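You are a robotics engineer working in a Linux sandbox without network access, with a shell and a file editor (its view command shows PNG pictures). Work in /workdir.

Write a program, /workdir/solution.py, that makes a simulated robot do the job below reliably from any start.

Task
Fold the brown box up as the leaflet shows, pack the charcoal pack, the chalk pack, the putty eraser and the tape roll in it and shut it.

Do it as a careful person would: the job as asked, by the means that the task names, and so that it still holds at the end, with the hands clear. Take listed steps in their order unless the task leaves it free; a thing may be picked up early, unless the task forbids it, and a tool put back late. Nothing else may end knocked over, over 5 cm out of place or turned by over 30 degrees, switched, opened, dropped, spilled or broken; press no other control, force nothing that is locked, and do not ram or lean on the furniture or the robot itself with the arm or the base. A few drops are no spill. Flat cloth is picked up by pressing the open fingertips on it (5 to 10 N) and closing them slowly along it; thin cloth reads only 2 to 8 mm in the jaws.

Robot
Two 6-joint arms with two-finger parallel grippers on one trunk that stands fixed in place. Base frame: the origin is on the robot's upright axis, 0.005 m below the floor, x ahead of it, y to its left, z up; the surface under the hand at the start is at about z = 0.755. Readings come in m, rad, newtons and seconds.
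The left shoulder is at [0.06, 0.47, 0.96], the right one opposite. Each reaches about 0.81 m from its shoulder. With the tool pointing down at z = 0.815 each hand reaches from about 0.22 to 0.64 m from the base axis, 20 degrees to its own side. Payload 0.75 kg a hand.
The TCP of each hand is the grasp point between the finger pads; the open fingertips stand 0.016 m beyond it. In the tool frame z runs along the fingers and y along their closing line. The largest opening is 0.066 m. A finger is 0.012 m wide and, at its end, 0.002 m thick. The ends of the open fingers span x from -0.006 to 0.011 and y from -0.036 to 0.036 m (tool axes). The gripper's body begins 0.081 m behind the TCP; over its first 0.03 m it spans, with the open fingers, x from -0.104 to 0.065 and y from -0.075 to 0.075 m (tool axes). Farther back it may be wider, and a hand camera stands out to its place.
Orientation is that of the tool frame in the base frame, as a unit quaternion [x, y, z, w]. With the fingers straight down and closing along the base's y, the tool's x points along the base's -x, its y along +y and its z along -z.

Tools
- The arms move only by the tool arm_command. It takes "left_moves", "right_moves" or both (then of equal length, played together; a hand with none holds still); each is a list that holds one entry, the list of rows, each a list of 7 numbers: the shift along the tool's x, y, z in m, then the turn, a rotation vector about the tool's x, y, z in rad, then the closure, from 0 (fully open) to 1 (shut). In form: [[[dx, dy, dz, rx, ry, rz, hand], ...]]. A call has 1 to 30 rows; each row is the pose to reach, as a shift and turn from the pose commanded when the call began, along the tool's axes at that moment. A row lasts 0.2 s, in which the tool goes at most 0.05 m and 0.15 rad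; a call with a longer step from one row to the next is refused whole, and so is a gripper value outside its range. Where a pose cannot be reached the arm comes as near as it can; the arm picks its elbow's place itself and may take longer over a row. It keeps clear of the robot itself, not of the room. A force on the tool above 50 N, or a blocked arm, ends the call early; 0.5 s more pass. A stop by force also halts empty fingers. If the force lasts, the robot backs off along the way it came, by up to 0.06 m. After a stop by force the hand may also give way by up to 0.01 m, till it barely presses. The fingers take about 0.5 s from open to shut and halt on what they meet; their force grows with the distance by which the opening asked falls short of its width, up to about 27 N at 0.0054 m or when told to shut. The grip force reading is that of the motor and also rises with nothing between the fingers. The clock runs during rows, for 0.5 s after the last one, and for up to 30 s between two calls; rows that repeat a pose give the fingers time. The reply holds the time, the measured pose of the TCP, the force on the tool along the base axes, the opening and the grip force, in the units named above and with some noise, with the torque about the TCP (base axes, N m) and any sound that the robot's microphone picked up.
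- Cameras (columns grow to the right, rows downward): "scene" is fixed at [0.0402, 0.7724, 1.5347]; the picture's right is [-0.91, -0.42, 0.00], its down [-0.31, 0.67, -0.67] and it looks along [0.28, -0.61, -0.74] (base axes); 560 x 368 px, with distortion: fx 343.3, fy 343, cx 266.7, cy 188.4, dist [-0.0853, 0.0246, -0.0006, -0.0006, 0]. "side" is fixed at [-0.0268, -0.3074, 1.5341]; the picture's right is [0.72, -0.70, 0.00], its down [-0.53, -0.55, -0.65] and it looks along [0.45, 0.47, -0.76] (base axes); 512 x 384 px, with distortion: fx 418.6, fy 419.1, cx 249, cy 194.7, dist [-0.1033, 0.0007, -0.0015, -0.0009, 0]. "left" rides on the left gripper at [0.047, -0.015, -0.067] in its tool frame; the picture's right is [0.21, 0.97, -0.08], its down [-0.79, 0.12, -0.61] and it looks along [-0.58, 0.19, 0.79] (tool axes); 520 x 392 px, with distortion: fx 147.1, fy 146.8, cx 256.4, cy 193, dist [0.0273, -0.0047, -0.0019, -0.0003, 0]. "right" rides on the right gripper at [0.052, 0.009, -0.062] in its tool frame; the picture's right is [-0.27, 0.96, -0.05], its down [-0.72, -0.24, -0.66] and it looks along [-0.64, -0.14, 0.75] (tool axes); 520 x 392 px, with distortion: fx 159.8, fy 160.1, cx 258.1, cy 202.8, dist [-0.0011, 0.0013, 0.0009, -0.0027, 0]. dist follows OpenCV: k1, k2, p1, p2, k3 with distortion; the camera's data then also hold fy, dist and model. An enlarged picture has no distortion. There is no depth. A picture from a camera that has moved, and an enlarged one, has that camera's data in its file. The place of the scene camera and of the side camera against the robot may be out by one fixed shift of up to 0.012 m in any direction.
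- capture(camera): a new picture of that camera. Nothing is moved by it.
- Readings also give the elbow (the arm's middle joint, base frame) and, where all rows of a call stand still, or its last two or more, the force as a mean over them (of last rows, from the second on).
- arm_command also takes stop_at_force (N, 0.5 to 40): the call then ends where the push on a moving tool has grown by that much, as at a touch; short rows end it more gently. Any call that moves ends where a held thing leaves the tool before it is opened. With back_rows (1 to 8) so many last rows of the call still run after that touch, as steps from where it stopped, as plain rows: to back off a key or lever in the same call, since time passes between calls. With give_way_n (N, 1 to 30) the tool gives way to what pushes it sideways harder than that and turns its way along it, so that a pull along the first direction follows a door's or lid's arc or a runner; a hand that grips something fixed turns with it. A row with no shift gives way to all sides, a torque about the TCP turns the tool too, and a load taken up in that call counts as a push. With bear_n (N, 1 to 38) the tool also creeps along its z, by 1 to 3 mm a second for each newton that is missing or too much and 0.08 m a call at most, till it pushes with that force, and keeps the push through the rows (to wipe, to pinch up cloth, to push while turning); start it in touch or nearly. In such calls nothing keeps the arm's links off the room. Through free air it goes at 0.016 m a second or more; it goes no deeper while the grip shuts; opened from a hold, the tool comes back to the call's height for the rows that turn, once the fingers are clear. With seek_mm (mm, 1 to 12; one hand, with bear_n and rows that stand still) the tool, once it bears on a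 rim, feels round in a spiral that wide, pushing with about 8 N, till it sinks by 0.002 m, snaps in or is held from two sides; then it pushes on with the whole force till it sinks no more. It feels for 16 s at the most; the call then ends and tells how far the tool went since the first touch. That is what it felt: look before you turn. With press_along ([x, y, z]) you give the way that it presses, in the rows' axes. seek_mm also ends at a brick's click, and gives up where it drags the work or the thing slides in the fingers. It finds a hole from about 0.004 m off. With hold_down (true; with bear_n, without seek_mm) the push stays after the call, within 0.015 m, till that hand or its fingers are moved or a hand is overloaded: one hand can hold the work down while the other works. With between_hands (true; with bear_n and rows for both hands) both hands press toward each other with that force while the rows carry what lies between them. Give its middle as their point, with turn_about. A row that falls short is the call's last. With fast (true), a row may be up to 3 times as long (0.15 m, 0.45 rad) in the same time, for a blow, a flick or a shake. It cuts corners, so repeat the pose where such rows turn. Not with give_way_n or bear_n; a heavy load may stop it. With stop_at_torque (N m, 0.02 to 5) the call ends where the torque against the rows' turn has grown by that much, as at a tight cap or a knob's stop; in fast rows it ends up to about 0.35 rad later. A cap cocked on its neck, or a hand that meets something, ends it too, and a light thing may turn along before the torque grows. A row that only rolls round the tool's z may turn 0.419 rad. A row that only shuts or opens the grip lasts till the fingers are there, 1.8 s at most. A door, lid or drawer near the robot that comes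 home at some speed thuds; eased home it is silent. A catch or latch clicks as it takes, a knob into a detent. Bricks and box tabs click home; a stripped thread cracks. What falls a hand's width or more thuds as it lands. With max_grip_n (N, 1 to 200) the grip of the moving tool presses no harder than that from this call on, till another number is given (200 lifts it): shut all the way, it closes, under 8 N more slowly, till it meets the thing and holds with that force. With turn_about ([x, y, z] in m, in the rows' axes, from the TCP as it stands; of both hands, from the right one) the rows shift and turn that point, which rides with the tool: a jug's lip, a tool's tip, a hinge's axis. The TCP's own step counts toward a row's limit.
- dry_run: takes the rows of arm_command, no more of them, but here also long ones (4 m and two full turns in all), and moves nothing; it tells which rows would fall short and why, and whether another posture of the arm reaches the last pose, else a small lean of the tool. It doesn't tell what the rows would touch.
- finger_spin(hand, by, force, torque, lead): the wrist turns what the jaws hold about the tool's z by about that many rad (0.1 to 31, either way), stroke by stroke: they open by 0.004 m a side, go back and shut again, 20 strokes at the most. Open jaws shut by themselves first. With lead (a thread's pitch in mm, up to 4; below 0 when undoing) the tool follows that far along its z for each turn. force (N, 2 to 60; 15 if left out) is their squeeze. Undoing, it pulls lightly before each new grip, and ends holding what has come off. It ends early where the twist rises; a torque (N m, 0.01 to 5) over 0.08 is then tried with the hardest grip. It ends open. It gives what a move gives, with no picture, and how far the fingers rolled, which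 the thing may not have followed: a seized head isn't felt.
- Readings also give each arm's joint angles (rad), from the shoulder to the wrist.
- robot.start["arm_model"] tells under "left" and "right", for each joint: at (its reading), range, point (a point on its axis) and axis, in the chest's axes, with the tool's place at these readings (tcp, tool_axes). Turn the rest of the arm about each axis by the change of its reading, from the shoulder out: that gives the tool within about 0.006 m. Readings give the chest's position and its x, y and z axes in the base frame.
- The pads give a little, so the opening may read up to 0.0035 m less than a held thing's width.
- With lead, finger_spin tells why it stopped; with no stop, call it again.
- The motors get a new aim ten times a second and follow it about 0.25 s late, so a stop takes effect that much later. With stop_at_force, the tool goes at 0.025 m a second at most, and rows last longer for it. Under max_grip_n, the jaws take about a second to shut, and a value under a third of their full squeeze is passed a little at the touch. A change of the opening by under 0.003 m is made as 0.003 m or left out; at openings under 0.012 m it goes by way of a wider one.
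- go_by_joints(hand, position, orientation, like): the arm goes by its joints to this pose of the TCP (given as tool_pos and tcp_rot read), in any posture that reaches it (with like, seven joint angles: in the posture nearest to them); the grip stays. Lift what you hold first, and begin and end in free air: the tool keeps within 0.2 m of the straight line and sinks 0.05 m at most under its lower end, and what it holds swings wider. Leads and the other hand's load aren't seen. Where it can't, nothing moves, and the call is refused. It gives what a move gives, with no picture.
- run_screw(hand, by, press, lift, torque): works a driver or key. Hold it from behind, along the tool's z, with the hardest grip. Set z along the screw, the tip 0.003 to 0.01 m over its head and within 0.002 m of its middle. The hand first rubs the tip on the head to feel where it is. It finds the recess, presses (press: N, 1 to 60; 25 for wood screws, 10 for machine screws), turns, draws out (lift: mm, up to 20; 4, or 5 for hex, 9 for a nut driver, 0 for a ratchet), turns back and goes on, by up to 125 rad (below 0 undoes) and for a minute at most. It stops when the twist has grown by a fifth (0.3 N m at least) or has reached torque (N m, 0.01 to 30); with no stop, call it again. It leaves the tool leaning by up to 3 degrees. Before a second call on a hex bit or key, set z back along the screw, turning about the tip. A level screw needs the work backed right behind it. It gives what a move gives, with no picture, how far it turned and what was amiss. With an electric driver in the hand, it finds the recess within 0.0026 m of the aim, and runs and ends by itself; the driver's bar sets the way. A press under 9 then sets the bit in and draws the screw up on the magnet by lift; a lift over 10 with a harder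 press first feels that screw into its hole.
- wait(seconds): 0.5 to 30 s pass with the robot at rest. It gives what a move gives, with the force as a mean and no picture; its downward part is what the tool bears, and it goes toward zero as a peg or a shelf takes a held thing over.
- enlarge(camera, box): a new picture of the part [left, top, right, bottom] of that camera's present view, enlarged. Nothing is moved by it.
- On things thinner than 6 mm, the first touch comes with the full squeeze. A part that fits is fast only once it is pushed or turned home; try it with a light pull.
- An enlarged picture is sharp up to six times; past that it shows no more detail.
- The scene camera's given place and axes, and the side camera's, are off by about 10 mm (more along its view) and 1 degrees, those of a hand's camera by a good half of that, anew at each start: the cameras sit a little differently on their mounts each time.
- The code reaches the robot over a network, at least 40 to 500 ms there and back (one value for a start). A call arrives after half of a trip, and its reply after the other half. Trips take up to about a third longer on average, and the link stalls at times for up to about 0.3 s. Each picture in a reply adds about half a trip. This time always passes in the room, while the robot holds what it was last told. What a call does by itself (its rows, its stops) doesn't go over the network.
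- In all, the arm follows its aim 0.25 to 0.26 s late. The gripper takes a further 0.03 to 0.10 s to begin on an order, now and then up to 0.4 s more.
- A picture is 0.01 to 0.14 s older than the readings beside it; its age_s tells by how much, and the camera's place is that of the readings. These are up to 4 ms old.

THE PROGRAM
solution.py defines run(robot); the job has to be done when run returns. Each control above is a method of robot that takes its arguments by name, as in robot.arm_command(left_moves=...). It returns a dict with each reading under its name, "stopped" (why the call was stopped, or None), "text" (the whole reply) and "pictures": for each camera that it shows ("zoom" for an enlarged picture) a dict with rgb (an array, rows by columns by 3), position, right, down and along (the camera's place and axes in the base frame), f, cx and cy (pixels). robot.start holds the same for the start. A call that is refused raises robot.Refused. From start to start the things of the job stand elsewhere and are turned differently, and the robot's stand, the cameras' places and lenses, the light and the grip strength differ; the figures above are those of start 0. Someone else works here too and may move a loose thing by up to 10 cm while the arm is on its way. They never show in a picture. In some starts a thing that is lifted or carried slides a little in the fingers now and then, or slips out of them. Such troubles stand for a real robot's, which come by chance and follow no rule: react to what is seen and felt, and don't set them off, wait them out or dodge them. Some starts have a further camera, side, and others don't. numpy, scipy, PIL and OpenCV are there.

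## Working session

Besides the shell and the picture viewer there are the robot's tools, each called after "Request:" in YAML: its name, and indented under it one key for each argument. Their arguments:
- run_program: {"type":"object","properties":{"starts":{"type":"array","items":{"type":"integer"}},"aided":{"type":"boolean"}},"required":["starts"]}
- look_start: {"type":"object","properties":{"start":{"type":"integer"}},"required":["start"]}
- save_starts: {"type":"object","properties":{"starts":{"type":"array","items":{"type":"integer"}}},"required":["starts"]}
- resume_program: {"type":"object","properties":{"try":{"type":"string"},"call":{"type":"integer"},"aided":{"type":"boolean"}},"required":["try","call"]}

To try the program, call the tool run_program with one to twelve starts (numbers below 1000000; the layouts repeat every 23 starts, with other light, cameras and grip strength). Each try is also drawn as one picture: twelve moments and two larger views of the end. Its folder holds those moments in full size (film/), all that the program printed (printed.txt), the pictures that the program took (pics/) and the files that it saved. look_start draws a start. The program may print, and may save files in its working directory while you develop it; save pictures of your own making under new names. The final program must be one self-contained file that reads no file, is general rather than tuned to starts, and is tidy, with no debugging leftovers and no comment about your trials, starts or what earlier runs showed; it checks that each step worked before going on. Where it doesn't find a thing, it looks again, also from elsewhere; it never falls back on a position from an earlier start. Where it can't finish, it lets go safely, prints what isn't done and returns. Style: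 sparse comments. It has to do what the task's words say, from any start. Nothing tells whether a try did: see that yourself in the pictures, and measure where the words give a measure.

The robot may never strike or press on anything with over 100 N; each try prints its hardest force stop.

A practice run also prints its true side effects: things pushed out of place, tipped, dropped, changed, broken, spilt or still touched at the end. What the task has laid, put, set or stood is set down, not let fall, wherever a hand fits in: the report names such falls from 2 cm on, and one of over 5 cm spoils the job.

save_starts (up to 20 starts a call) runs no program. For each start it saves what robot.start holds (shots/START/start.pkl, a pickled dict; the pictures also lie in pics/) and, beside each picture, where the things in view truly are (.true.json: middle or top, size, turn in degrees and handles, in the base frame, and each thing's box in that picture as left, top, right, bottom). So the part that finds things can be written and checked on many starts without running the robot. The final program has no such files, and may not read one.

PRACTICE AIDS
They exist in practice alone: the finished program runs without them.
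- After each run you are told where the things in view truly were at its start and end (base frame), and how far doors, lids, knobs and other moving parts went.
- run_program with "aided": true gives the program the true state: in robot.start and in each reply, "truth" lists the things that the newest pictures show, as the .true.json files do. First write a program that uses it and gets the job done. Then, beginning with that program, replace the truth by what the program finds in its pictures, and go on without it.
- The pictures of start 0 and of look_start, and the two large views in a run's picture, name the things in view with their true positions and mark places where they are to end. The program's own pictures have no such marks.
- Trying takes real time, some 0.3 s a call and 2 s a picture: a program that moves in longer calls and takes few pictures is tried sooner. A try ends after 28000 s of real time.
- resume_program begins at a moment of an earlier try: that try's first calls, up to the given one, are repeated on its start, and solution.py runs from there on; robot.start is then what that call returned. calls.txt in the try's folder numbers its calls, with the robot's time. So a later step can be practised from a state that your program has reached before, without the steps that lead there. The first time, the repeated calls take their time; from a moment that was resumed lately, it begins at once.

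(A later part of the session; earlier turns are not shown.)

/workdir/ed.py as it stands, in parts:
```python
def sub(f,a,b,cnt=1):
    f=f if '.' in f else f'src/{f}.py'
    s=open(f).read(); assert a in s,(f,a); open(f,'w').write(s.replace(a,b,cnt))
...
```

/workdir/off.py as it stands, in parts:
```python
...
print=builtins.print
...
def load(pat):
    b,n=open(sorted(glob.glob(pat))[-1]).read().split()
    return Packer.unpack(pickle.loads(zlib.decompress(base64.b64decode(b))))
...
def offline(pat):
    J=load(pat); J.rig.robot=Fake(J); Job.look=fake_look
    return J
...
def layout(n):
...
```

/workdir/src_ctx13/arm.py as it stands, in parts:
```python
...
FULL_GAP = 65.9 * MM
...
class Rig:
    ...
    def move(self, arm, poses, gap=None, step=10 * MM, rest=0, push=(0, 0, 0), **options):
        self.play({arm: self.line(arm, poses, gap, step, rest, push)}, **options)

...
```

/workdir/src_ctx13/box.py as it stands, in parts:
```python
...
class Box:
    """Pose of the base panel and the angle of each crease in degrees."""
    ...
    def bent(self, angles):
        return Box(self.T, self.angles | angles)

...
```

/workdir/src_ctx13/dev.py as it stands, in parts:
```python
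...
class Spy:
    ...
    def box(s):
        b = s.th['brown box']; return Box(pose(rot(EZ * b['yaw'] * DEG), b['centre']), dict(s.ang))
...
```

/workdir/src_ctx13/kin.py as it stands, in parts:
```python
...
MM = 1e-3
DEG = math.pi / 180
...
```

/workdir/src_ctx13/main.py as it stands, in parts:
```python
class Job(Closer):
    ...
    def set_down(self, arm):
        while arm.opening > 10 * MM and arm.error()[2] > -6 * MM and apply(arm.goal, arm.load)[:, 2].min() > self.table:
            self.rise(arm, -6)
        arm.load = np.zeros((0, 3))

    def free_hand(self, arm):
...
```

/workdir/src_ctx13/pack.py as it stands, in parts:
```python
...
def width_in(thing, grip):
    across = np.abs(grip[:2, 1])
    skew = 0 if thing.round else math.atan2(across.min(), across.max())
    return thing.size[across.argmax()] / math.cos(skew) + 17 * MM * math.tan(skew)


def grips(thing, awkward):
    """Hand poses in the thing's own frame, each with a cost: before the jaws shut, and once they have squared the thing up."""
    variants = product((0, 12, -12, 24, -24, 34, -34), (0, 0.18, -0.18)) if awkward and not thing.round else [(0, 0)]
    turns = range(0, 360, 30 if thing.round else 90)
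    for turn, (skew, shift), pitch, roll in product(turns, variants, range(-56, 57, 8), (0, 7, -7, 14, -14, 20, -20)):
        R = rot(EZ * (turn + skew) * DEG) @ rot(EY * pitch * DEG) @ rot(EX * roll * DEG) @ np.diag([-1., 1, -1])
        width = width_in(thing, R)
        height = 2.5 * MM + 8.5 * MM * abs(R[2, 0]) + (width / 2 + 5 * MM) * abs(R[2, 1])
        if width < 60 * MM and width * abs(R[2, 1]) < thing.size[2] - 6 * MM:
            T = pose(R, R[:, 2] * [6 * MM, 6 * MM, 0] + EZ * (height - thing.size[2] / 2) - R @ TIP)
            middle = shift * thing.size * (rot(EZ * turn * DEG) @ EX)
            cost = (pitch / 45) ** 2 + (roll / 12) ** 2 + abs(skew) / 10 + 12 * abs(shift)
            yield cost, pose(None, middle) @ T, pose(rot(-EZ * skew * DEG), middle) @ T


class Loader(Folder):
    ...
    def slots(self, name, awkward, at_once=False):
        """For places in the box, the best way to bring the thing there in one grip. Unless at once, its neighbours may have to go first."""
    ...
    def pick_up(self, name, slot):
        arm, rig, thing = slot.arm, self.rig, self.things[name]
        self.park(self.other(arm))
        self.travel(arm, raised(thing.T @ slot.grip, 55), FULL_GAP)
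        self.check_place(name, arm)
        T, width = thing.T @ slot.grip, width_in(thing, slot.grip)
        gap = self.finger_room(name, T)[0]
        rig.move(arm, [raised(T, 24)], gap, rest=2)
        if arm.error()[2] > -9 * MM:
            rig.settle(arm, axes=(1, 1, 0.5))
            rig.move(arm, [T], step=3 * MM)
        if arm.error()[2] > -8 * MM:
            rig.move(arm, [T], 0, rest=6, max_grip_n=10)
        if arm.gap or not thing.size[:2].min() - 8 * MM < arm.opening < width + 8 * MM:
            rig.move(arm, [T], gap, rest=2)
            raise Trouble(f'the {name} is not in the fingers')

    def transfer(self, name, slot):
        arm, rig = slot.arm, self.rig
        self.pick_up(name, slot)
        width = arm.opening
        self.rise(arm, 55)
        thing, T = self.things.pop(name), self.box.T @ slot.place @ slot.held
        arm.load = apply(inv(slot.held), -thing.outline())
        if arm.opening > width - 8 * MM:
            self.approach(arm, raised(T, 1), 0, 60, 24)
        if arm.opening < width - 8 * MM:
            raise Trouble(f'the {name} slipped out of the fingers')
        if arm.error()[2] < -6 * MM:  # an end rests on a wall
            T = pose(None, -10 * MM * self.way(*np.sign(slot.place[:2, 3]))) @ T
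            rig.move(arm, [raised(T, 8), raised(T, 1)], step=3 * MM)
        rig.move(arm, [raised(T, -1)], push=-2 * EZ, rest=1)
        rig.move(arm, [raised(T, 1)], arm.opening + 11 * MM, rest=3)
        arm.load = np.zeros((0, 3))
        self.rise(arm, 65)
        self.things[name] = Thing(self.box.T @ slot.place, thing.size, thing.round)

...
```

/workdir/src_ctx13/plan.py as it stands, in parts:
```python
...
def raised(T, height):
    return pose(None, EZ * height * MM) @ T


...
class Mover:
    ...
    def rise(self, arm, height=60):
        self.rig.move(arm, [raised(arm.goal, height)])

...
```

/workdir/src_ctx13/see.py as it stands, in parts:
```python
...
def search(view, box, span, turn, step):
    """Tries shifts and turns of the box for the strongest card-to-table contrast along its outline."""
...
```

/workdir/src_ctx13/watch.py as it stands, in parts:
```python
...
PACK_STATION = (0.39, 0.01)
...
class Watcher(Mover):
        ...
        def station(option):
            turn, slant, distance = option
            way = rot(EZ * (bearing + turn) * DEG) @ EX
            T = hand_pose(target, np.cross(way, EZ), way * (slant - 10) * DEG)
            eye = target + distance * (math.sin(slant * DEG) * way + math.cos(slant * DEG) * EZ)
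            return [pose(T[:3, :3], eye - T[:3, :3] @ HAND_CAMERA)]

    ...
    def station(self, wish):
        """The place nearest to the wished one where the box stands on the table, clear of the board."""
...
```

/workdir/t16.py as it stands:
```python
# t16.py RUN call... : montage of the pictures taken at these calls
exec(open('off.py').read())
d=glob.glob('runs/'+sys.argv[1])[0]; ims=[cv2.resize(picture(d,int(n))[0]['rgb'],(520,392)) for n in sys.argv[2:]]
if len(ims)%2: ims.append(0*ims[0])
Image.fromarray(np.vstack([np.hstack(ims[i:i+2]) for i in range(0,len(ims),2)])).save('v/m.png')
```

View /workdir/v/m.png

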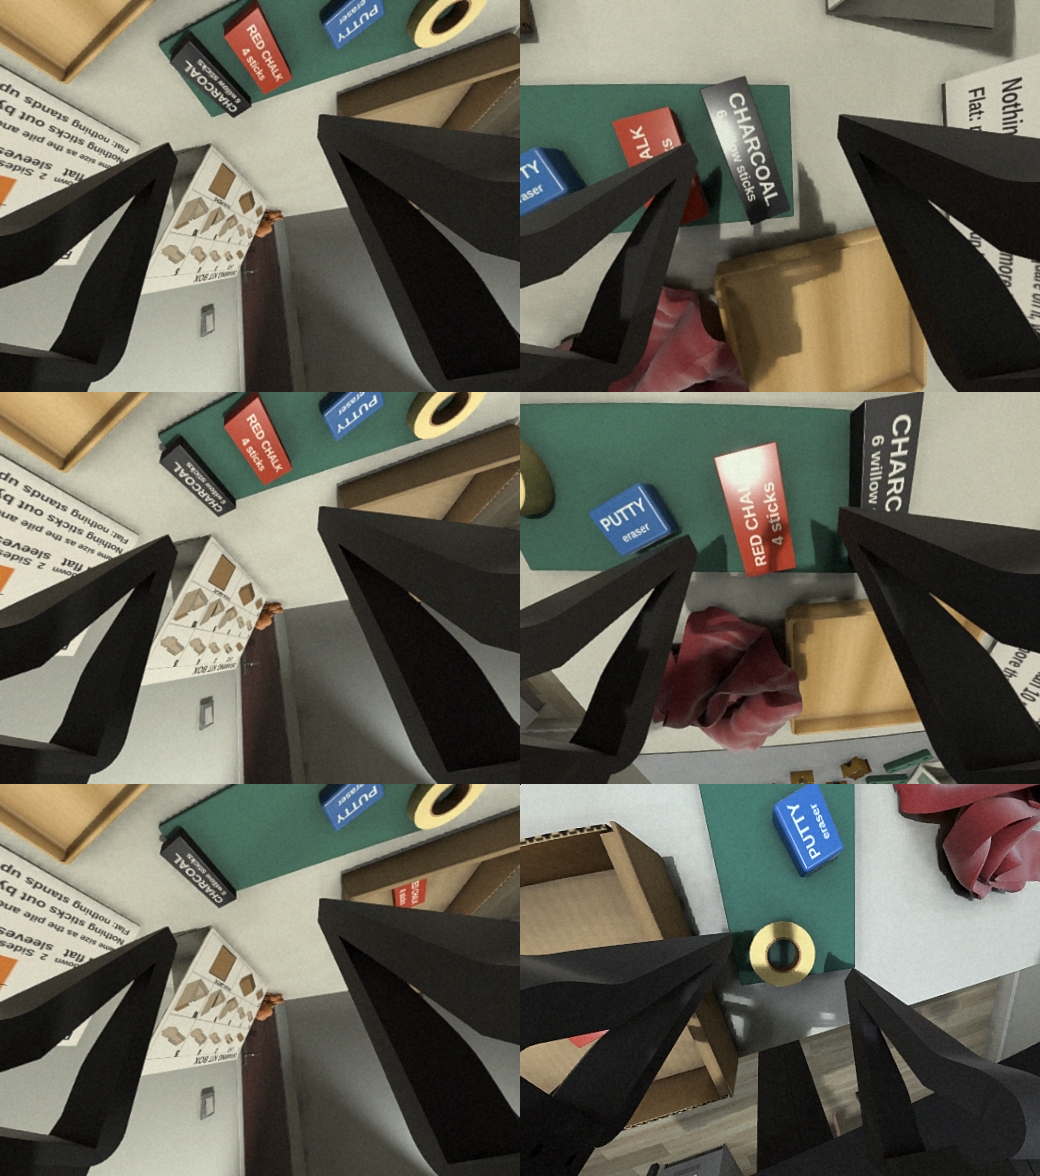

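```bash
cd /workdir && awk '($1>=886&&$1<=901)||($1>=1013&&$1<=1027)||($1>=1046&&$1<=1060){printf "%s:%.1f ", $1, $2-t} {t=$2}' runs/094_start204/calls.txt; echo; sed -n 1,64p off.py; sed -n 82,149p src/things.py; python3 t16.py 094_start204 1013 1043 1046 1075
```

```text
886:0.1 887:4.5 888:14.6 889:0.1 890:1.9 891:1.1 892:2.5 893:6.8 894:1.4 895:0.8 896:1.2 897:4.7 898:4.2 899:1.3 900:3.6 901:0.1 1013:0.1 1014:1.9 1015:1.0 1016:2.2 1017:3.1 1018:1.2 1019:1.7 1020:0.8 1021:1.2 1022:4.6 1023:5.7 1024:0.9 1025:1.2 1026:0.8 1027:3.7 1046:0.1 1047:2.0 1048:1.0 1049:1.0 1050:1.0 1051:2.5 1052:6.3 1053:1.6 1054:0.8 1055:1.2 1056:4.7 1057:5.2 1058:1.2 1059:3.7 1060:0.1 
# offline helpers: load a checkpoint without the robot
import pickle, json, glob, os, sys
exec(''.join(open(f'/workdir/src/{p.strip()}.py').read() for p in open('/workdir/src/ORDER')))
import builtins
_p=print
exec(open('/workdir/src/dev.py').read())
print=builtins.print
np.set_printoptions(suppress=True, linewidth=200, precision=3)
def load(pat):
    b,n=open(sorted(glob.glob(pat))[-1]).read().split()
    return Packer.unpack(pickle.loads(zlib.decompress(base64.b64decode(b))))
class Fake:
    """perfect robot for planning tests"""
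    class Refused(Exception): pass
    def __init__(s,J): s.J=J; s.n=0; s.rows=0; s.last={}
    def state(s): return ''
    def reply(s):
        s.n+=1; r={'text':'click','stopped':None}
        for a in s.J.rig.arms.values():
            q=(a.aim-a.offsets) if a.aim is not None else a.q; T=a.kin.forward(q); n=a.name
            r[n+'_tcp_rot']=Rotation.from_matrix(T[:3,:3]).as_quat(); r[n+'_tool_pos']=T[:3,3]; r[n+'_joint angles']=np.insert(q,2,0)
            r[n+'_opening']=s.opening(a); r[n+'_ft_force']=[0,0,0]; r[n+'_grip_force']=0
        s.last=r
        return r
    def opening(s,a):
        f=sys._getframe()
        while f:
            if f.f_code.co_name in ('lever','pry'): return 0.0385
            if f.f_code.co_name=='lock_front': return max(a.gap,0.0095)
            if f.f_code.co_name=='transfer': return max(a.gap,f.f_locals['width'])
            f=f.f_back
        return max(a.gap,0.0025)
    def arm_command(s,**k):
        for a in s.J.rig.arms.values():
            if a.name+'_moves' in k: a.gap=(1-k[a.name+'_moves'][0][-1][6])*FULL_GAP
        s.rows+=len((k.get('left_moves') or k.get('right_moves'))[0]); return s.reply()
    def wait(s,**k): return s.reply()
    def go_by_joints(s,**k): return s.reply()
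def offline(pat):
    J=load(pat); J.rig.robot=Fake(J); Job.look=fake_look
    return J
def show(J,arm,tag=''):
    T=inv(J.box.T)@arm.goal
    print(tag,arm.name,'tip',np.round(apply(T,TIP)*1000),'z',T[:3,2].round(2),'x',T[:3,0].round(2),'q',arm.aim.round(2),'clear',round(J.clearance_test(arm,True)(arm.aim,arm.gap)*1000))
def verbose():
    ap=Mover.approach
    def f(J,arm,*a,**k): ap(J,arm,*a,**k); show(J,arm,sys._getframe(1).f_code.co_name)
    Mover.approach=f

def fake_look(J,creases,target=None):
    global track,agreement
    ag=agreement; agreement=lambda *a:1; keep=track; track=lambda v,b,c:b; Job.snapshot=lambda *a:None; Job.overviews=lambda *a:[]
    try: real_look(J,creases,target)
    finally: track=keep; agreement=ag
def layout(n):
    s=pickle.load(open(f'/workdir/shots/{n}/start.pkl','rb')); th={}
    for f in glob.glob(f'/workdir/shots/{n}/pics/*.true.json'):
        for t in json.load(open(f))['things']: th[t['name']]=t
    class R: start=s
    J=Job(R); J.rig.robot=Fake(J); Job.look=fake_look; d=pickle.load(open('/workdir/layouts.pkl','rb'))[n]
    J.box=Box(d['T']); J.board=Thing(*d['board']); J.edge=d['edge']; J.far_limit=max(0.63,J.edge[0]+0.2*J.edge[1]+FREE_DEPTH); J.rig.robot.th=th
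    b=th['brown box']; J.frame=d['T']@inv(pose(rot(EZ*b['yaw']*DEG),b['centre'])); true_things(J)
    J.wake(); J.park(J.right); J.park(J.left)
    return J
def likeness(view, points, name, box, step):
    """Up to 1 where the view shows the thing's colour at the points, print included, down to -1 where not, 0 where hidden."""
    r, g, b = np.moveaxis(sample(view.log, view.project(points)) - white_of(view, box), 2, 0)
    like = np.clip(np.min(KINDS[name][1](r, g, b), 0), -1, 1).astype(np.float32)
    seen = view.sees(points)
    seen[seen] = box.crossings(view.T[:3, 3], points[seen], box.frames()).min(0) > 1
    span = 1 + 2 * round(3.5 * MM / step)
    return seen * cv2.morphologyEx(like * seen, cv2.MORPH_CLOSE, cv2.getStructuringElement(cv2.MORPH_ELLIPSE, (span, span)))


def silhouette(thing, eye, points):
    """Which points of a millimetre grid, level with the thing's top, show its colour to the eye. A roll's sides are dull."""
    def filled(corners):
        hull = cv2.convexHull(np.round((corners - points[0, 0])[:, :2] / MM * 16).astype(np.int32))
        return cv2.fillConvexPoly(np.zeros(points.shape[:2], np.uint8), hull, 1, shift=4)

    top = apply(thing.T, thing.outline())
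    if thing.round:
        return filled(top) - filled(apply(thing.T, 0.4 * thing.outline()))
    height = eye[2] - top[0, 2]
    return filled(np.vstack([top, eye + (top - EZ * thing.size[2] - eye) * height / (height + thing.size[2])]))


def fit_thing(views, name, guess, box, stiffness=2):
    """Fits the thing's silhouettes to the views. Also gives how well they show it: near 1 if clearly, 0 if not at all."""
    middle, maps = guess.T[:3, 3], []
    points = grid(middle - 0.09, middle + 0.09, MM, middle[2] + guess.size[2] / 2)
    for view in views:
        eye, like = view.T[:3, 3], likeness(view, points, name, box, MM)
        if unit(eye - middle)[2] > 0.45 and np.mean(like[silhouette(guess, eye, points) > 0] != 0) > 0.6:
            maps.append((eye, like * unit(eye - middle)[2] ** 2))

    def shape(x, blur=0 if guess.round else 2.5):
        size = guess.size + np.array([x[3] - blur, x[3 if guess.round else 4] - blur, 0]) * MM
        return Thing(guess.T @ small(np.r_[x[:2] * MM, 0, 0, 0, x[2] * 2 * DEG]), size, guess.round)

    def score(x):
        return np.mean([np.sum(like * silhouette(shape(x), eye, points)) for eye, like in maps]) - stiffness / 4 * x[3:] @ x[3:]

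    def contrast(eye, like):
        inner = silhouette(shape(x), eye, points)
        ring = cv2.dilate(inner, np.ones((17, 17))) - cv2.dilate(inner, np.ones((5, 5)))
        return np.sum(inner * like > 0) / max(np.sum(inner * like != 0), 1) - np.mean(like[ring > 0] > 0)

    if not maps:
        return guess, 0.0
    x, ways = np.zeros(5), np.vstack([np.eye(5), [(1, 0, 0, 2, 0), (1, 0, 0, -2, 0), (0, 1, 0, 0, 2), (0, 1, 0, 0, -2)]])
    for step, way in product((4, 4, 4, 2, 2, 1, 1, 0.5), ways):
        x = max((x + k * step * way for k in (0, -1, 1)), key=score)
    return shape(x, 0), np.median([contrast(*m) for m in maps]) - 0.03 * max(np.abs(x[3:]).max() - 9, 0)


def spot_thing(views, name, box, points, step, allowed):
    """The likeliest places and turns of the thing among the allowed grid points."""
    likes = np.array([likeness(v, points, name, box, step) for v in views])
    share = (np.maximum(likes, 0).sum(0) / np.maximum((likes != 0).sum(0), 1.3)).astype(np.float32)
    patch = grid([-22 * step] * 2, [22.5 * step] * 2, step, 0)
    things = [Thing(pose(rot(EZ * yaw * DEG)), np.array(KINDS[name][0]) * MM, name == 'tape roll') for yaw in range(0, 180, 12)]
    scores = []
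    for thing in things:
        distance = thing.distance(patch.reshape(-1, 3)).reshape(patch.shape[:2])
        inner, ring = distance == 0, (distance > 4 * MM) & (distance < 13 * MM)
        scores.append(cv2.filter2D(share, -1, inner / inner.sum() - ring / ring.sum()) * allowed)
    scores = np.array(scores)
    while scores.max() > 0.25:
        k, i, j = np.unravel_index(scores.argmax(), scores.shape)
        yield Thing(pose(things[k].T[:3, :3], points[i, j]), things[k].size, things[k].round)
        scores[:, np.linalg.norm(points - points[i, j], axis=2) < 0.04] = 0
```

View /workdir/v/m.png

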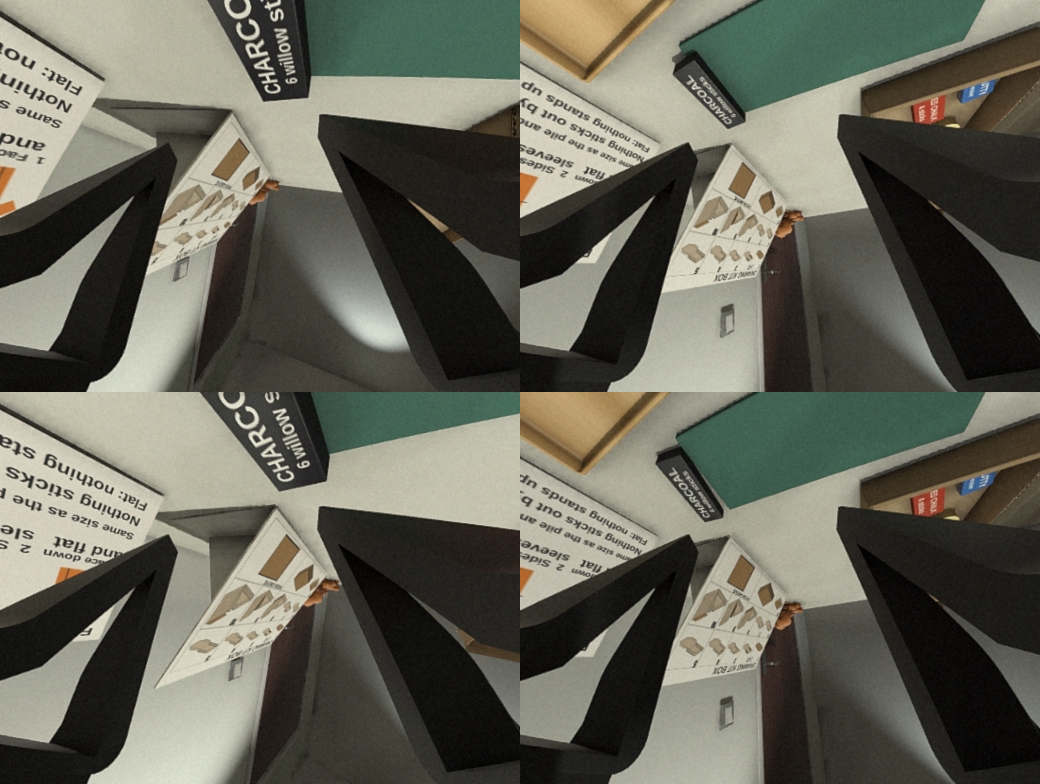

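```bash
cd /workdir && grep -n "HAND" src/kin.py | head -3; cat > t26.py <<'E'
from off import *
import time
L=pickle.load(open('layouts.pkl','rb')); done=set()
def desc(t,s):
    R=s.grip[:3,:3]; w=width_in(t,s.grip); a=np.abs(R[:2,1])
    return f"{s.arm.name[0]} c{s.cost:.1f} rise{(w+.005)*abs(R[2,1])*1000:.0f} pitch{math.asin(R[2,0])/DEG:.0f} skew{0 if t.round else math.atan2(a.min(),a.max())/DEG:.0f}"
def go(J,tag):
    J.far_limit=max(J.far_limit,*[t.T[0,3]+0.05 for t in J.things.values()])
    k=max(J.things,key=lambda k:np.linalg.norm((J.things[k].T[:3,3]-J.right.kin.shoulder)[:2])); t=J.things[k]
    d=np.linalg.norm((t.T[:3,3]-J.right.kin.shoulder)[:2])
    if d<0.62: return
    out=[]
    for aw in (False,True):
        t0=time.time(); S=J.slots(k,aw)
        out.append(f"{len(S)} "+(desc(t,min(S,key=lambda s:s.cost))+' / med '+desc(t,sorted(S,key=lambda s:s.cost)[len(S)//2]) if S else '')+f' {time.time()-t0:.0f}s')
    print(tag,k[:4],f'{d:.2f}',' || '.join(out),flush=True)
for n in sorted(L):
    if n%23 in done: continue
    done.add(n%23); J=layout(n)
    J.box=J.box.bent(load('runs/095_start204/ck_16.txt').box.angles); J.box=Box(J.station(PACK_STATION),J.box.angles)
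    go(J,n)
for r in ('095_start204',):
    J=offline(f'runs/{r}/ck_16.txt'); go(J,r)
E
python3 t26.py
```

```text
57:    UPPER, CRANK, FORE, HAND = 0.305853, 0.195953, 0.3, 0.199744
74:        return pose(hand @ self.TOOL, wrist + hand[:, 0] * self.HAND), axes, points
85:        d = T[:3, 3] - T[:3, 2] * self.HAND - self.shoulder
0 tape 0.70 279 r c0.7 rise0 pitch-40 skew0 / med l c1.1 rise0 pitch-48 skew0 1s || 279 r c0.7 rise0 pitch-40 skew0 / med l c1.1 rise0 pitch-48 skew0 1s
1 char 0.69 104 r c1.8 rise9 pitch32 skew8 / med r c1.8 rise9 pitch-32 skew8 0s || 155 r c1.8 rise9 pitch32 skew8 / med r c2.0 rise8 pitch-40 skew9 2s
3 char 0.63 359 r c0.1 rise0 pitch16 skew0 / med r c0.1 rise0 pitch-24 skew0 1s || 387 r c0.1 rise0 pitch16 skew0 / med r c0.1 rise0 pitch-24 skew0 3s
5 char 0.69 154 r c1.1 rise4 pitch40 skew5 / med r c1.7 rise9 pitch32 skew8 1s || 217 r c1.1 rise4 pitch40 skew5 / med r c1.7 rise9 pitch32 skew8 2s
6 char 0.63 701 r c0.1 rise0 pitch24 skew0 / med r c0.1 rise0 pitch24 skew0 1s || 925 r c0.1 rise0 pitch24 skew0 / med r c0.2 rise5 pitch16 skew2 3s
7 char 0.67 0  0s || 1 r c2.9 rise4 pitch-32 skew4 / med r c2.9 rise4 pitch-32 skew4 2s
10 char 0.68 0  0s || 274 r c4.2 rise12 pitch-32 skew32 / med r c4.5 rise6 pitch32 skew38 1s
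12 char 0.65 77 r c0.3 rise0 pitch32 skew0 / med r c0.5 rise0 pitch-40 skew0 1s || 81 r c0.3 rise0 pitch32 skew0 / med r c0.7 rise4 pitch-40 skew5 3s
13 char 0.65 174 r c0.6 rise4 pitch24 skew3 / med r c0.8 rise4 pitch-32 skew4 1s || 270 r c0.6 rise4 pitch24 skew3 / med r c1.8 rise9 pitch32 skew8 3s
14 char 0.75 910 l c0.4 rise0 pitch32 skew0 / med l c0.4 rise0 pitch-32 skew0 2s || 934 l c0.4 rise0 pitch32 skew0 / med l c0.4 rise0 pitch-32 skew0 4s
17 char 0.76 397 l c1.1 rise4 pitch40 skew5 / med l c1.4 rise3 pitch-48 skew5 1s || 595 l c1.1 rise4 pitch40 skew5 / med l c2.1 rise8 pitch-40 skew9 3s
095_start204 char 0.67 57 r c2.8 rise13 pitch16 skew6 / med r c3.0 rise12 pitch24 skew8 0s || 137 r c2.8 rise10 pitch-24 skew18 / med r c3.5 rise5 pitch-40 skew29 2s
```

```bash
cd /workdir && python3 - <<'E'
import re,glob,numpy as np
n=0
for d in sorted(glob.glob('runs/*')):
    try: log=open(d+'/log.txt').read()
    except Exception: continue
    L=[l for l in log.split('\n') if 'THINGS' in l]
    if len(L)<2: continue
    n+=1; prev=None
    for l in L:
        cur={k:np.array([int(a),int(b)]) for k,a,b in re.findall(r'(\w{4}) \[(-?\d+),(-?\d+)\]',l)}
        if prev:
            for k in cur:
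                if k in prev and 20<np.linalg.norm(cur[k]-prev[k])<115 and cur[k][1]<-60: print(d,l.split()[0],k,prev[k],cur[k])
        prev=cur
    for l in log.split('\n'):
        if re.search(r'TROUBLE (17|18|19|20)',l): print('   ',d[5:],l[:90])
print(n)
E
```

```text
runs/064_start4 #654 putt [ 387 -140] [ 398 -105]
    064_start4 #726 TROUBLE 17 the charcoal pack is no longer there @ pack:1870 transfer:1844 pick_up:182
    064_start4 #756 TROUBLE 17 the putty eraser slipped out of the fingers @ pack:1870 transfer:1852
runs/071_start10 #649 putt [ 523 -178] [ 587 -172]
    071_start10 #626 TROUBLE 17 the putty eraser is no longer there @ pack:1877 transfer:1851 pick_up:1836
runs/071_start9 #649 putt [ 413 -163] [ 361 -148]
    071_start9 #626 TROUBLE 17 the putty eraser is no longer there @ pack:1877 transfer:1851 pick_up:1836
    071_start9 #679 TROUBLE 17 the charcoal pack is no longer there @ pack:1877 transfer:1851 pick_up:183
    071_start9 #762 TROUBLE 19 the charcoal pack is no longer there @ pack:1877 transfer:1851 pick_up:183
    071_start9 #787 TROUBLE 19 the charcoal pack is no longer there @ pack:1877 transfer:1851 pick_up:183
    071_start9 #812 TROUBLE 19 the charcoal pack is no longer there @ pack:1877 transfer:1851 pick_up:183
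    073_start12 #669 TROUBLE 17 the charcoal pack is no longer there @ pack:1892 transfer:1866 pick_up:185
    073_start12 #762 TROUBLE 18 the tape roll is no longer there @ pack:1892 transfer:1866 pick_up:1852
    073_start12 #815 TROUBLE 18 the charcoal pack is no longer there @ pack:1892 transfer:1866 pick_up:185
    073_start12 #978 TROUBLE 20 the box does not look as it should @ shut:1972 dev_look:2197 look:1222
    073_start12 #1012 TROUBLE 20 the box does not look as it should @ shut:1972 dev_look:2197 look:1222
    073_start12 #1046 TROUBLE 20 the box does not look as it should @ shut:1972 dev_look:2197 look:1222
    073_start12 #1080 TROUBLE 20 the box does not look as it should @ shut:1972 dev_look:2197 look:1222
    073_start12 #1114 TROUBLE 20 the box does not look as it should @ shut:1972 dev_look:2197 look:1222
    073_start12 #1148 TROUBLE 20 the box does not look as it should @ shut:1972 dev_look:2197 look:1222
    073_start9 #656 TROUBLE 17 the tape roll is no longer there @ pack:1892 transfer:1866 pick_up:1852
    073_start9 #709 TROUBLE 18 the charcoal pack is no longer there @ pack:1892 transfer:1866 pick_up:185
    073_start9 #734 TROUBLE 18 the tape roll is no longer there @ pack:1892 transfer:1866 pick_up:1852
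    073_start9 #759 TROUBLE 18 the charcoal pack is no longer there @ pack:1892 transfer:1866 pick_up:185
    073_start9 #784 TROUBLE 18 the tape roll is no longer there @ pack:1892 transfer:1866 pick_up:1852
    073_start9 #809 TROUBLE 18 the charcoal pack is no longer there @ pack:1892 transfer:1866 pick_up:185
    073_start9 #834 TROUBLE 18 the tape roll is no longer there @ pack:1892 transfer:1866 pick_up:1852
    074_start17 #647 TROUBLE 19 no hand can bring the remaining things into the box @ pack:1909 next_move:
    074_start17 #680 TROUBLE 19 no hand can bring the remaining things into the box @ pack:1909 next_move:
    074_start17 #713 TROUBLE 19 no hand can bring the remaining things into the box @ pack:1909 next_move:
    074_start17 #746 TROUBLE 19 no hand can bring the remaining things into the box @ pack:1909 next_move:
    074_start17 #779 TROUBLE 19 no hand can bring the remaining things into the box @ pack:1909 next_move:
    074_start17 #812 TROUBLE 19 no hand can bring the remaining things into the box @ pack:1909 next_move:
    081_start46 #590 TROUBLE 17 the charcoal pack is no longer there @ pack:1926 transfer:1900 pick_up:188
    081_start46 #678 TROUBLE 18 the charcoal pack is no longer there @ pack:1926 transfer:1900 pick_up:188
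    081_start46 #730 TROUBLE 19 the charcoal pack is no longer there @ pack:1926 transfer:1900 pick_up:188
    081_start46 #755 TROUBLE 19 the charcoal pack is no longer there @ pack:1926 transfer:1900 pick_up:188
    081_start46 #780 TROUBLE 19 the charcoal pack is no longer there @ pack:1926 transfer:1900 pick_up:188
    081_start46 #805 TROUBLE 19 the charcoal pack is no longer there @ pack:1926 transfer:1900 pick_up:188
    081_start46 #830 TROUBLE 19 the charcoal pack is no longer there @ pack:1926 transfer:1900 pick_up:188
    081_start46 #855 TROUBLE 19 the charcoal pack is no longer there @ pack:1926 transfer:1900 pick_up:188
runs/081_start61 #728 chal [ 479 -126] [ 420 -115]
    081_start61 #705 TROUBLE 18 the chalk pack is no longer there @ pack:1926 transfer:1900 pick_up:1886
runs/081_start62 #712 chal [ 483 -155] [ 545 -157]
    081_start62 #689 TROUBLE 19 the chalk pack is no longer there @ pack:1926 transfer:1900 pick_up:1886
    081_start64 #757 TROUBLE 19 the charcoal pack is no longer there @ pack:1926 transfer:1900 pick_up:188
    081_start64 #782 TROUBLE 19 the charcoal pack is no longer there @ pack:1926 transfer:1900 pick_up:188
    081_start64 #807 TROUBLE 19 the charcoal pack is no longer there @ pack:1926 transfer:1900 pick_up:188
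    081_start64 #832 TROUBLE 19 the charcoal pack is no longer there @ pack:1926 transfer:1900 pick_up:188
    081_start64 #857 TROUBLE 19 the charcoal pack is no longer there @ pack:1926 transfer:1900 pick_up:188
    081_start64 #882 TROUBLE 19 the charcoal pack is no longer there @ pack:1926 transfer:1900 pick_up:188
runs/090_start119 #675 tape [ 320 -171] [ 317 -141]
    090_start119 #652 TROUBLE 18 the tape roll is no longer there @ pack:1936 transfer:1910 pick_up:1896
    090_start133 #658 TROUBLE 17 the charcoal pack is no longer there @ pack:1936 transfer:1910 pick_up:189
    090_start146 #695 TROUBLE 20 the charcoal pack is no longer there @ pack:1936 transfer:1910 pick_up:189
    090_start146 #725 TROUBLE 20 stopped in row 7 (right hand): the force on the tool passed its limit at 5
    090_start149 #684 TROUBLE 19 the chalk pack slipped out of the fingers @ pack:1936 transfer:1918
runs/090_start151 #789 tape [371 -61] [422 -67]
    090_start151 #766 TROUBLE 20 the tape roll is no longer there @ pack:1936 transfer:1910 pick_up:1896
    095_start207 #832 TROUBLE 18 the charcoal pack is no longer there @ pack:1942 transfer:1913 pick_up:189
40
```

```bash
cd /workdir && cat > /tmp/e.py <<'E'
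from ed import *
sub('pack',"""    for turn, (skew, shift), pitch, roll in product(turns, variants, range(-56, 57, 8), (0, 7, -7, 14, -14, 20, -20)):
""","""    rolls = (0, 7, -7, 13, -13, 18, -18) if awkward else (0, 7, -7, 13, -13)
    for turn, (skew, shift), pitch, roll in product(turns, variants, range(-56, 57, 8), rolls):
""")
sub('pack',"cost = (pitch / 45) ** 2 + (roll / 12) ** 2 + abs(skew)","cost = (pitch / 45) ** 2 + (width * R[2, 1] / (6 * MM)) ** 2 + abs(skew)")
sub('pack',"""            rig.move(arm, [T], 0, rest=6, max_grip_n=10)
        if arm.gap or not thing.size[:2].min() - 8 * MM < arm.opening < width + 8 * MM:
            rig.move(arm, [T], gap, rest=2)
""","""            rig.move(arm, [raised(T, -8 * abs(T[2, 1]))], 0, rest=8, max_grip_n=4.5 if name == 'charcoal pack' else 7)
        if arm.gap or not thing.size[:2].min() - 10 * MM < arm.opening < width + 8 * MM:
            rig.move(arm, [T], gap if arm.opening > 2 * MM else 0, rest=2)
""")
sub('pack',"        self.rise(arm, 65)\n","        rig.move(arm, [raised(T, 66)], max_grip_n=22)\n")
sub('main',"""            self.rise(arm, -6)
""","""            self.rise(arm, -6)
        self.rig.move(arm, [arm.goal], min(1.2 * arm.opening, FULL_GAP), rest=3)
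""")
E
PYTHONPATH=. python3 /tmp/e.py; python3 t26.py; cat runs/094_start207/printed.txt; sed -n '/def crease_inner/,/def raise_back/p' src/job.py
```

```text
0 tape 0.70 297 r c0.7 rise0 pitch-40 skew0 / med r c1.2 rise6 pitch32 skew0 1s || 341 r c0.7 rise0 pitch-40 skew0 / med l c1.5 rise4 pitch-48 skew0 1s
1 char 0.69 78 r c1.9 rise8 pitch40 skew8 / med r c2.0 rise8 pitch32 skew7 0s || 135 r c1.9 rise8 pitch40 skew8 / med r c2.0 rise8 pitch-32 skew7 2s
3 char 0.63 362 r c0.1 rise0 pitch16 skew0 / med r c0.1 rise0 pitch-24 skew0 1s || 431 r c0.1 rise0 pitch16 skew0 / med r c0.2 rise0 pitch32 skew0 3s
5 char 0.69 139 r c1.1 rise4 pitch40 skew5 / med r c1.9 rise8 pitch32 skew7 0s || 210 r c1.1 rise4 pitch40 skew5 / med r c1.9 rise8 pitch32 skew7 2s
6 char 0.63 624 r c0.1 rise0 pitch24 skew0 / med r c0.1 rise0 pitch24 skew0 1s || 858 r c0.1 rise0 pitch24 skew0 / med r c0.2 rise0 pitch-24 skew0 3s
7 char 0.67 0  0s || 1 r c2.9 rise4 pitch-32 skew4 / med r c2.9 rise4 pitch-32 skew4 2s
10 char 0.68 0  0s || 275 r c5.2 rise6 pitch32 skew38 / med r c5.2 rise6 pitch-32 skew38 1s
12 char 0.65 72 r c0.3 rise0 pitch32 skew0 / med r c0.5 rise4 pitch32 skew4 1s || 80 r c0.3 rise0 pitch32 skew0 / med r c0.7 rise4 pitch-40 skew5 2s
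13 char 0.65 140 r c0.7 rise4 pitch24 skew3 / med r c0.8 rise4 pitch32 skew4 0s || 258 r c0.7 rise4 pitch24 skew3 / med r c1.8 rise8 pitch32 skew7 2s
14 char 0.75 888 l c0.4 rise0 pitch32 skew0 / med l c0.4 rise0 pitch-32 skew0 2s || 925 l c0.4 rise0 pitch32 skew0 / med l c0.4 rise0 pitch-32 skew0 4s
17 char 0.76 317 l c1.1 rise4 pitch40 skew5 / med l c1.1 rise4 pitch40 skew5 1s || 601 l c1.1 rise4 pitch40 skew5 / med l c1.9 rise8 pitch-40 skew8 3s
095_start204 char 0.67 0  0s || 118 r c2.8 rise10 pitch-40 skew12 / med r c3.4 rise5 pitch-32 skew28 1s
Not done: locking the front wall and the steps after it (the box does not look as it should).
    def crease_inner(self):
        """Bends the inner wall on its own crease; only pushed, it would give at the wall's top instead."""
        arm, rig = self.left, self.rig
        rest = np.array([self.box.angles[k] for k in ('front', 'top', 'inner')])
        front, top = min(rest[0], 30), rest[1] + 11

        def path(option):
            s, most = option
            stages = [rest + [0, 0, max(70 - rest.sum(), 0)], (front + 8, top, 50), (front, top, 75), (front, top, most - front - top)]
            poses = [s.gripping(self.curled(a), 11, a[2], 6 * (a[2] > 45)) for a in stages]
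            return [backed(poses[0], 48)] + poses

        options = [(cost + (148 - most) / 20, (s, most)) for cost, s in stances('inner', (0, 15, -15)) for most in (148, 143, 138, 133)]
        s, most = self.choose(arm, options, path, 10 * MM, box=self.curled((0, 0, 0)))
        poses = path((s, most))
        self.travel(arm, poses[0], 36 * MM)
        rig.settle(arm, 1.5 * MM)
        rig.move(arm, poses[1:2], step=5 * MM)
        rig.move(arm, poses[1:2], 0, rest=5, max_grip_n=22)
        rig.move(arm, poses[2:], step=5 * MM, push=-5 * EZ)
        rig.settle(arm, 2 * MM)
        self.dwell(10)
        inner = self.keeps * (most - front - top)
        rig.move(arm, [s.gripping(self.curled((*rest[:2], inner)), 11, inner, 0)], step=5 * MM)
        rig.move(arm, [arm.goal], 30 * MM, rest=2)
        rig.move(arm, [backed(arm.goal, 50)])
        self.confirm('inner', 44, {'front': (rest[0] - 2, 5), 'top': (rest[1], 3), 'inner': (inner, 12)})

    def sink(self, arm, least, most):
        """Pushes down harder and harder till the hand has got to its goal."""
        for force in range(least, most + 1, 3):
            if arm.error()[2] < -3 * MM:
                self.rig.move(arm, [arm.goal], push=-force * EZ, rest=1)

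    def on_inner(self, angles, radius):
        """x and z, across the front crease, of a spot on the inner wall's outer face."""
        return apply(inv(self.box.crease('front')), self.curled(angles).point('inner', 0, -148.5 - radius, -1.5))[::2] / MM

    def tucking(self, option):
        """Poses and gaps by which the lower finger pushes the front wall upright and the upper one folds the inner wall over the ears."""
        s, last = option
        front, top, inner = (self.box.angles[k] for k in ('front', 'top', 'inner'))
        gaps = [65] * 6
        poses = [s.at(self.box, -27 * math.cos(a * DEG) - 1.5, 27 * math.sin(a * DEG), -55, 65, -1) for a in (front - 12, front + 10, 75, 91, 87)]
        for angle in np.linspace(inner, 132 - top, 6):
            x, z = self.on_inner((90, top, angle), 26)
            roll = min(-math.atan2(z - 27, x + 1.5) / DEG, last)
            gaps.append((x + 1.5) / math.cos(roll * DEG))
            poses.append(s.at(self.box, x, z, roll, gaps[-1]))
        return [backed(poses[0], 60)] + poses, np.array(gaps) * MM

    def tuck_inner(self, option):
        arm, rig = self.right, self.rig
        poses, gaps = self.tucking(option)
        self.travel(arm, poses[0], gaps[0])
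        rig.move(arm, poses[1:2])
        rig.settle(arm, 2 * MM)
        rig.move(arm, poses[2:5], step=4 * MM, push=self.way(0, 1.5, 0), max_grip_n=12)
        rig.move(arm, poses[5:7], gaps[5:7], step=2 * MM)
        rig.move(arm, poses[7:], gaps[7:], step=2 * MM, push=-6 * EZ, rest=1)
        self.sink(arm, 9, 15 if option[1] > -40 else 9)
        self.rise(self.left, 70)
        tip = apply(inv(self.box.crease('front')) @ arm.tool, TIP - EY * option[0].flip * arm.opening / 2)
        self.box = Box(pose(None, self.way(0, tip[0] + HALF_CARD)) @ self.box.T, self.curled((90, 18, 114)).angles)

    def pinching(self, option):
        s, roll = option
        arc = [self.on_inner((90, 20, inner), 37) for inner in (100, 112, 122, 130)]
        return [s.at(self.box, x, z, roll, x + 6) for x, z in arc] + [s.at(self.box, 9, 17, 8, 10)], [(x + 6) * MM for x, _ in arc]

    def pinch_front(self, option):
        """Takes the doubled wall over from the right hand. Rolling inward draws the inner wall down, which bends the wall's top."""
        arm, right, rig = self.left, self.right, self.rig
        poses, gaps = self.pinching(option)
        self.approach(arm, poses[0], gaps[0], 45, 10)
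        rig.move(arm, poses[1:4], gaps[1:], step=3 * MM, push=-2 * EZ)
        self.sink(arm, 5, 11)
        for force, roll in zip((9, 15, 22, 200), np.linspace(option[1], 8, 4)):
            gap = max(arm.opening / MM - 5, 10)
            rig.move(arm, [option[0].at(self.box, gap - 1.5, 17, roll, gap)], 2 * MM, step=2 * MM, push=-3 * EZ, rest=3, max_grip_n=force)
            if force == 9:
                self.open_upward(right, right.gap + 12 * MM)
                rig.move(right, [backed(right.goal, 60)])
            if arm.opening < 10.3 * MM:
                break
        if not 6 * MM < arm.opening < 16 * MM:
            raise Trouble('the inner wall does not go down')
        rig.move(arm, [arm.goal], push=-4 * EZ, rest=1, max_grip_n=6 if arm.opening < 10.5 * MM else 11)

    def press_ridge(self, arm, places):
        """Presses firmly on the doubled front wall, and harder still if its tabs have not clicked."""
        rig, way, force = self.rig, self.way(0, 0.2, -1), 12
        ridges = [(cost, T) for cost, T in self.ridge_holds(places, 52) if self.can_push(arm, T, 44 * way)]
        ridge = self.choose(arm, ridges, lambda T: [raised(T, 40), T], 0)
        self.approach(arm, raised(ridge, 8), 0, 30, 4)
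        while force <= (30 if 'click' in rig.heard else 64) and arm.error()[2] < 15 * MM and self.can_push(arm, ridge, force * way):
            rig.move(arm, [ridge], step=3 * MM, push=force * way, rest=2)
            if np.linalg.norm(arm.force) > 43:
                break
            force += 6 if np.linalg.norm(arm.force) < 33 else 2
        self.dwell(2 if 'click' in rig.heard else 10)

    def seat_tabs(self, arm):
        self.park(self.other(arm))
        self.press_ridge(arm, self.chance.permutation((-30, 0, 30)))
        self.rig.move(arm, [arm.goal], push=-10 * EZ)
        self.withdraw(arm)

    def double_front(self):
        """The right hand folds the inner wall over the ears, the left one pinches it flat, the right one presses the tabs home."""
        arm, right, rig = self.left, self.right, self.rig
        self.park(arm)
        options = [(cost - last / 30, (s, last)) for cost, s in stances('front', (-72, -55), (0, 8, -8, 16, -16)) for last in (-32, -37, -42, -47)]
        pinches = [(cost + (roll + 14) / 15, (s, roll)) for cost, s in stances('front', (40, 56, 72), (0, 10, 20, -10)) for roll in (-14, -7, 0)]
        pinch, tuck = self.choose_both(arm, pinches, lambda o: self.pinching(o)[0], options, lambda o: self.tucking(o)[0],
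                                       box=self.curled((90, 57, 123)))
        self.press_on(arm, [(abs(turn) / 900, self.leaning(arm, self.at(-20, 40, 1.5), turn)) for turn in (0, 90, -90)], 20)
        self.tuck_inner(tuck)
        rig.heard = ''
        self.pinch_front(pinch)
        self.box = self.curled((90, 57, 123))
        self.press_ridge(right, (-55, -70))
        rig.move(arm, [arm.goal], 24 * MM, rest=3)
        rig.move(right, [right.goal], push=-10 * EZ)
        self.withdraw(right)
        rig.move(arm, [pinch[0].at(self.box, 40, 20, 0, 60)], 60 * MM, step=3 * MM, rest=2)
        self.rise(arm, 70)

    def lock_front(self):
        if self.box.angles['front'] < 85:
            self.bring_to(FRONT_STATION)
            self.double_front()
        elif 'click' not in self.rig.heard:
            self.seat_tabs(self.left)
        if 'click' not in self.rig.heard:
            raise Trouble('the tabs of the front wall did not click')
        self.box = self.box.bent({(name, side): 89 for name in ('side', 'front ear') for side in (-1, 1)})
        self.look({'front': (89.5, 1), 'top': (84, 2), 'inner': (95, 2)})

    def raise_back(self):
```

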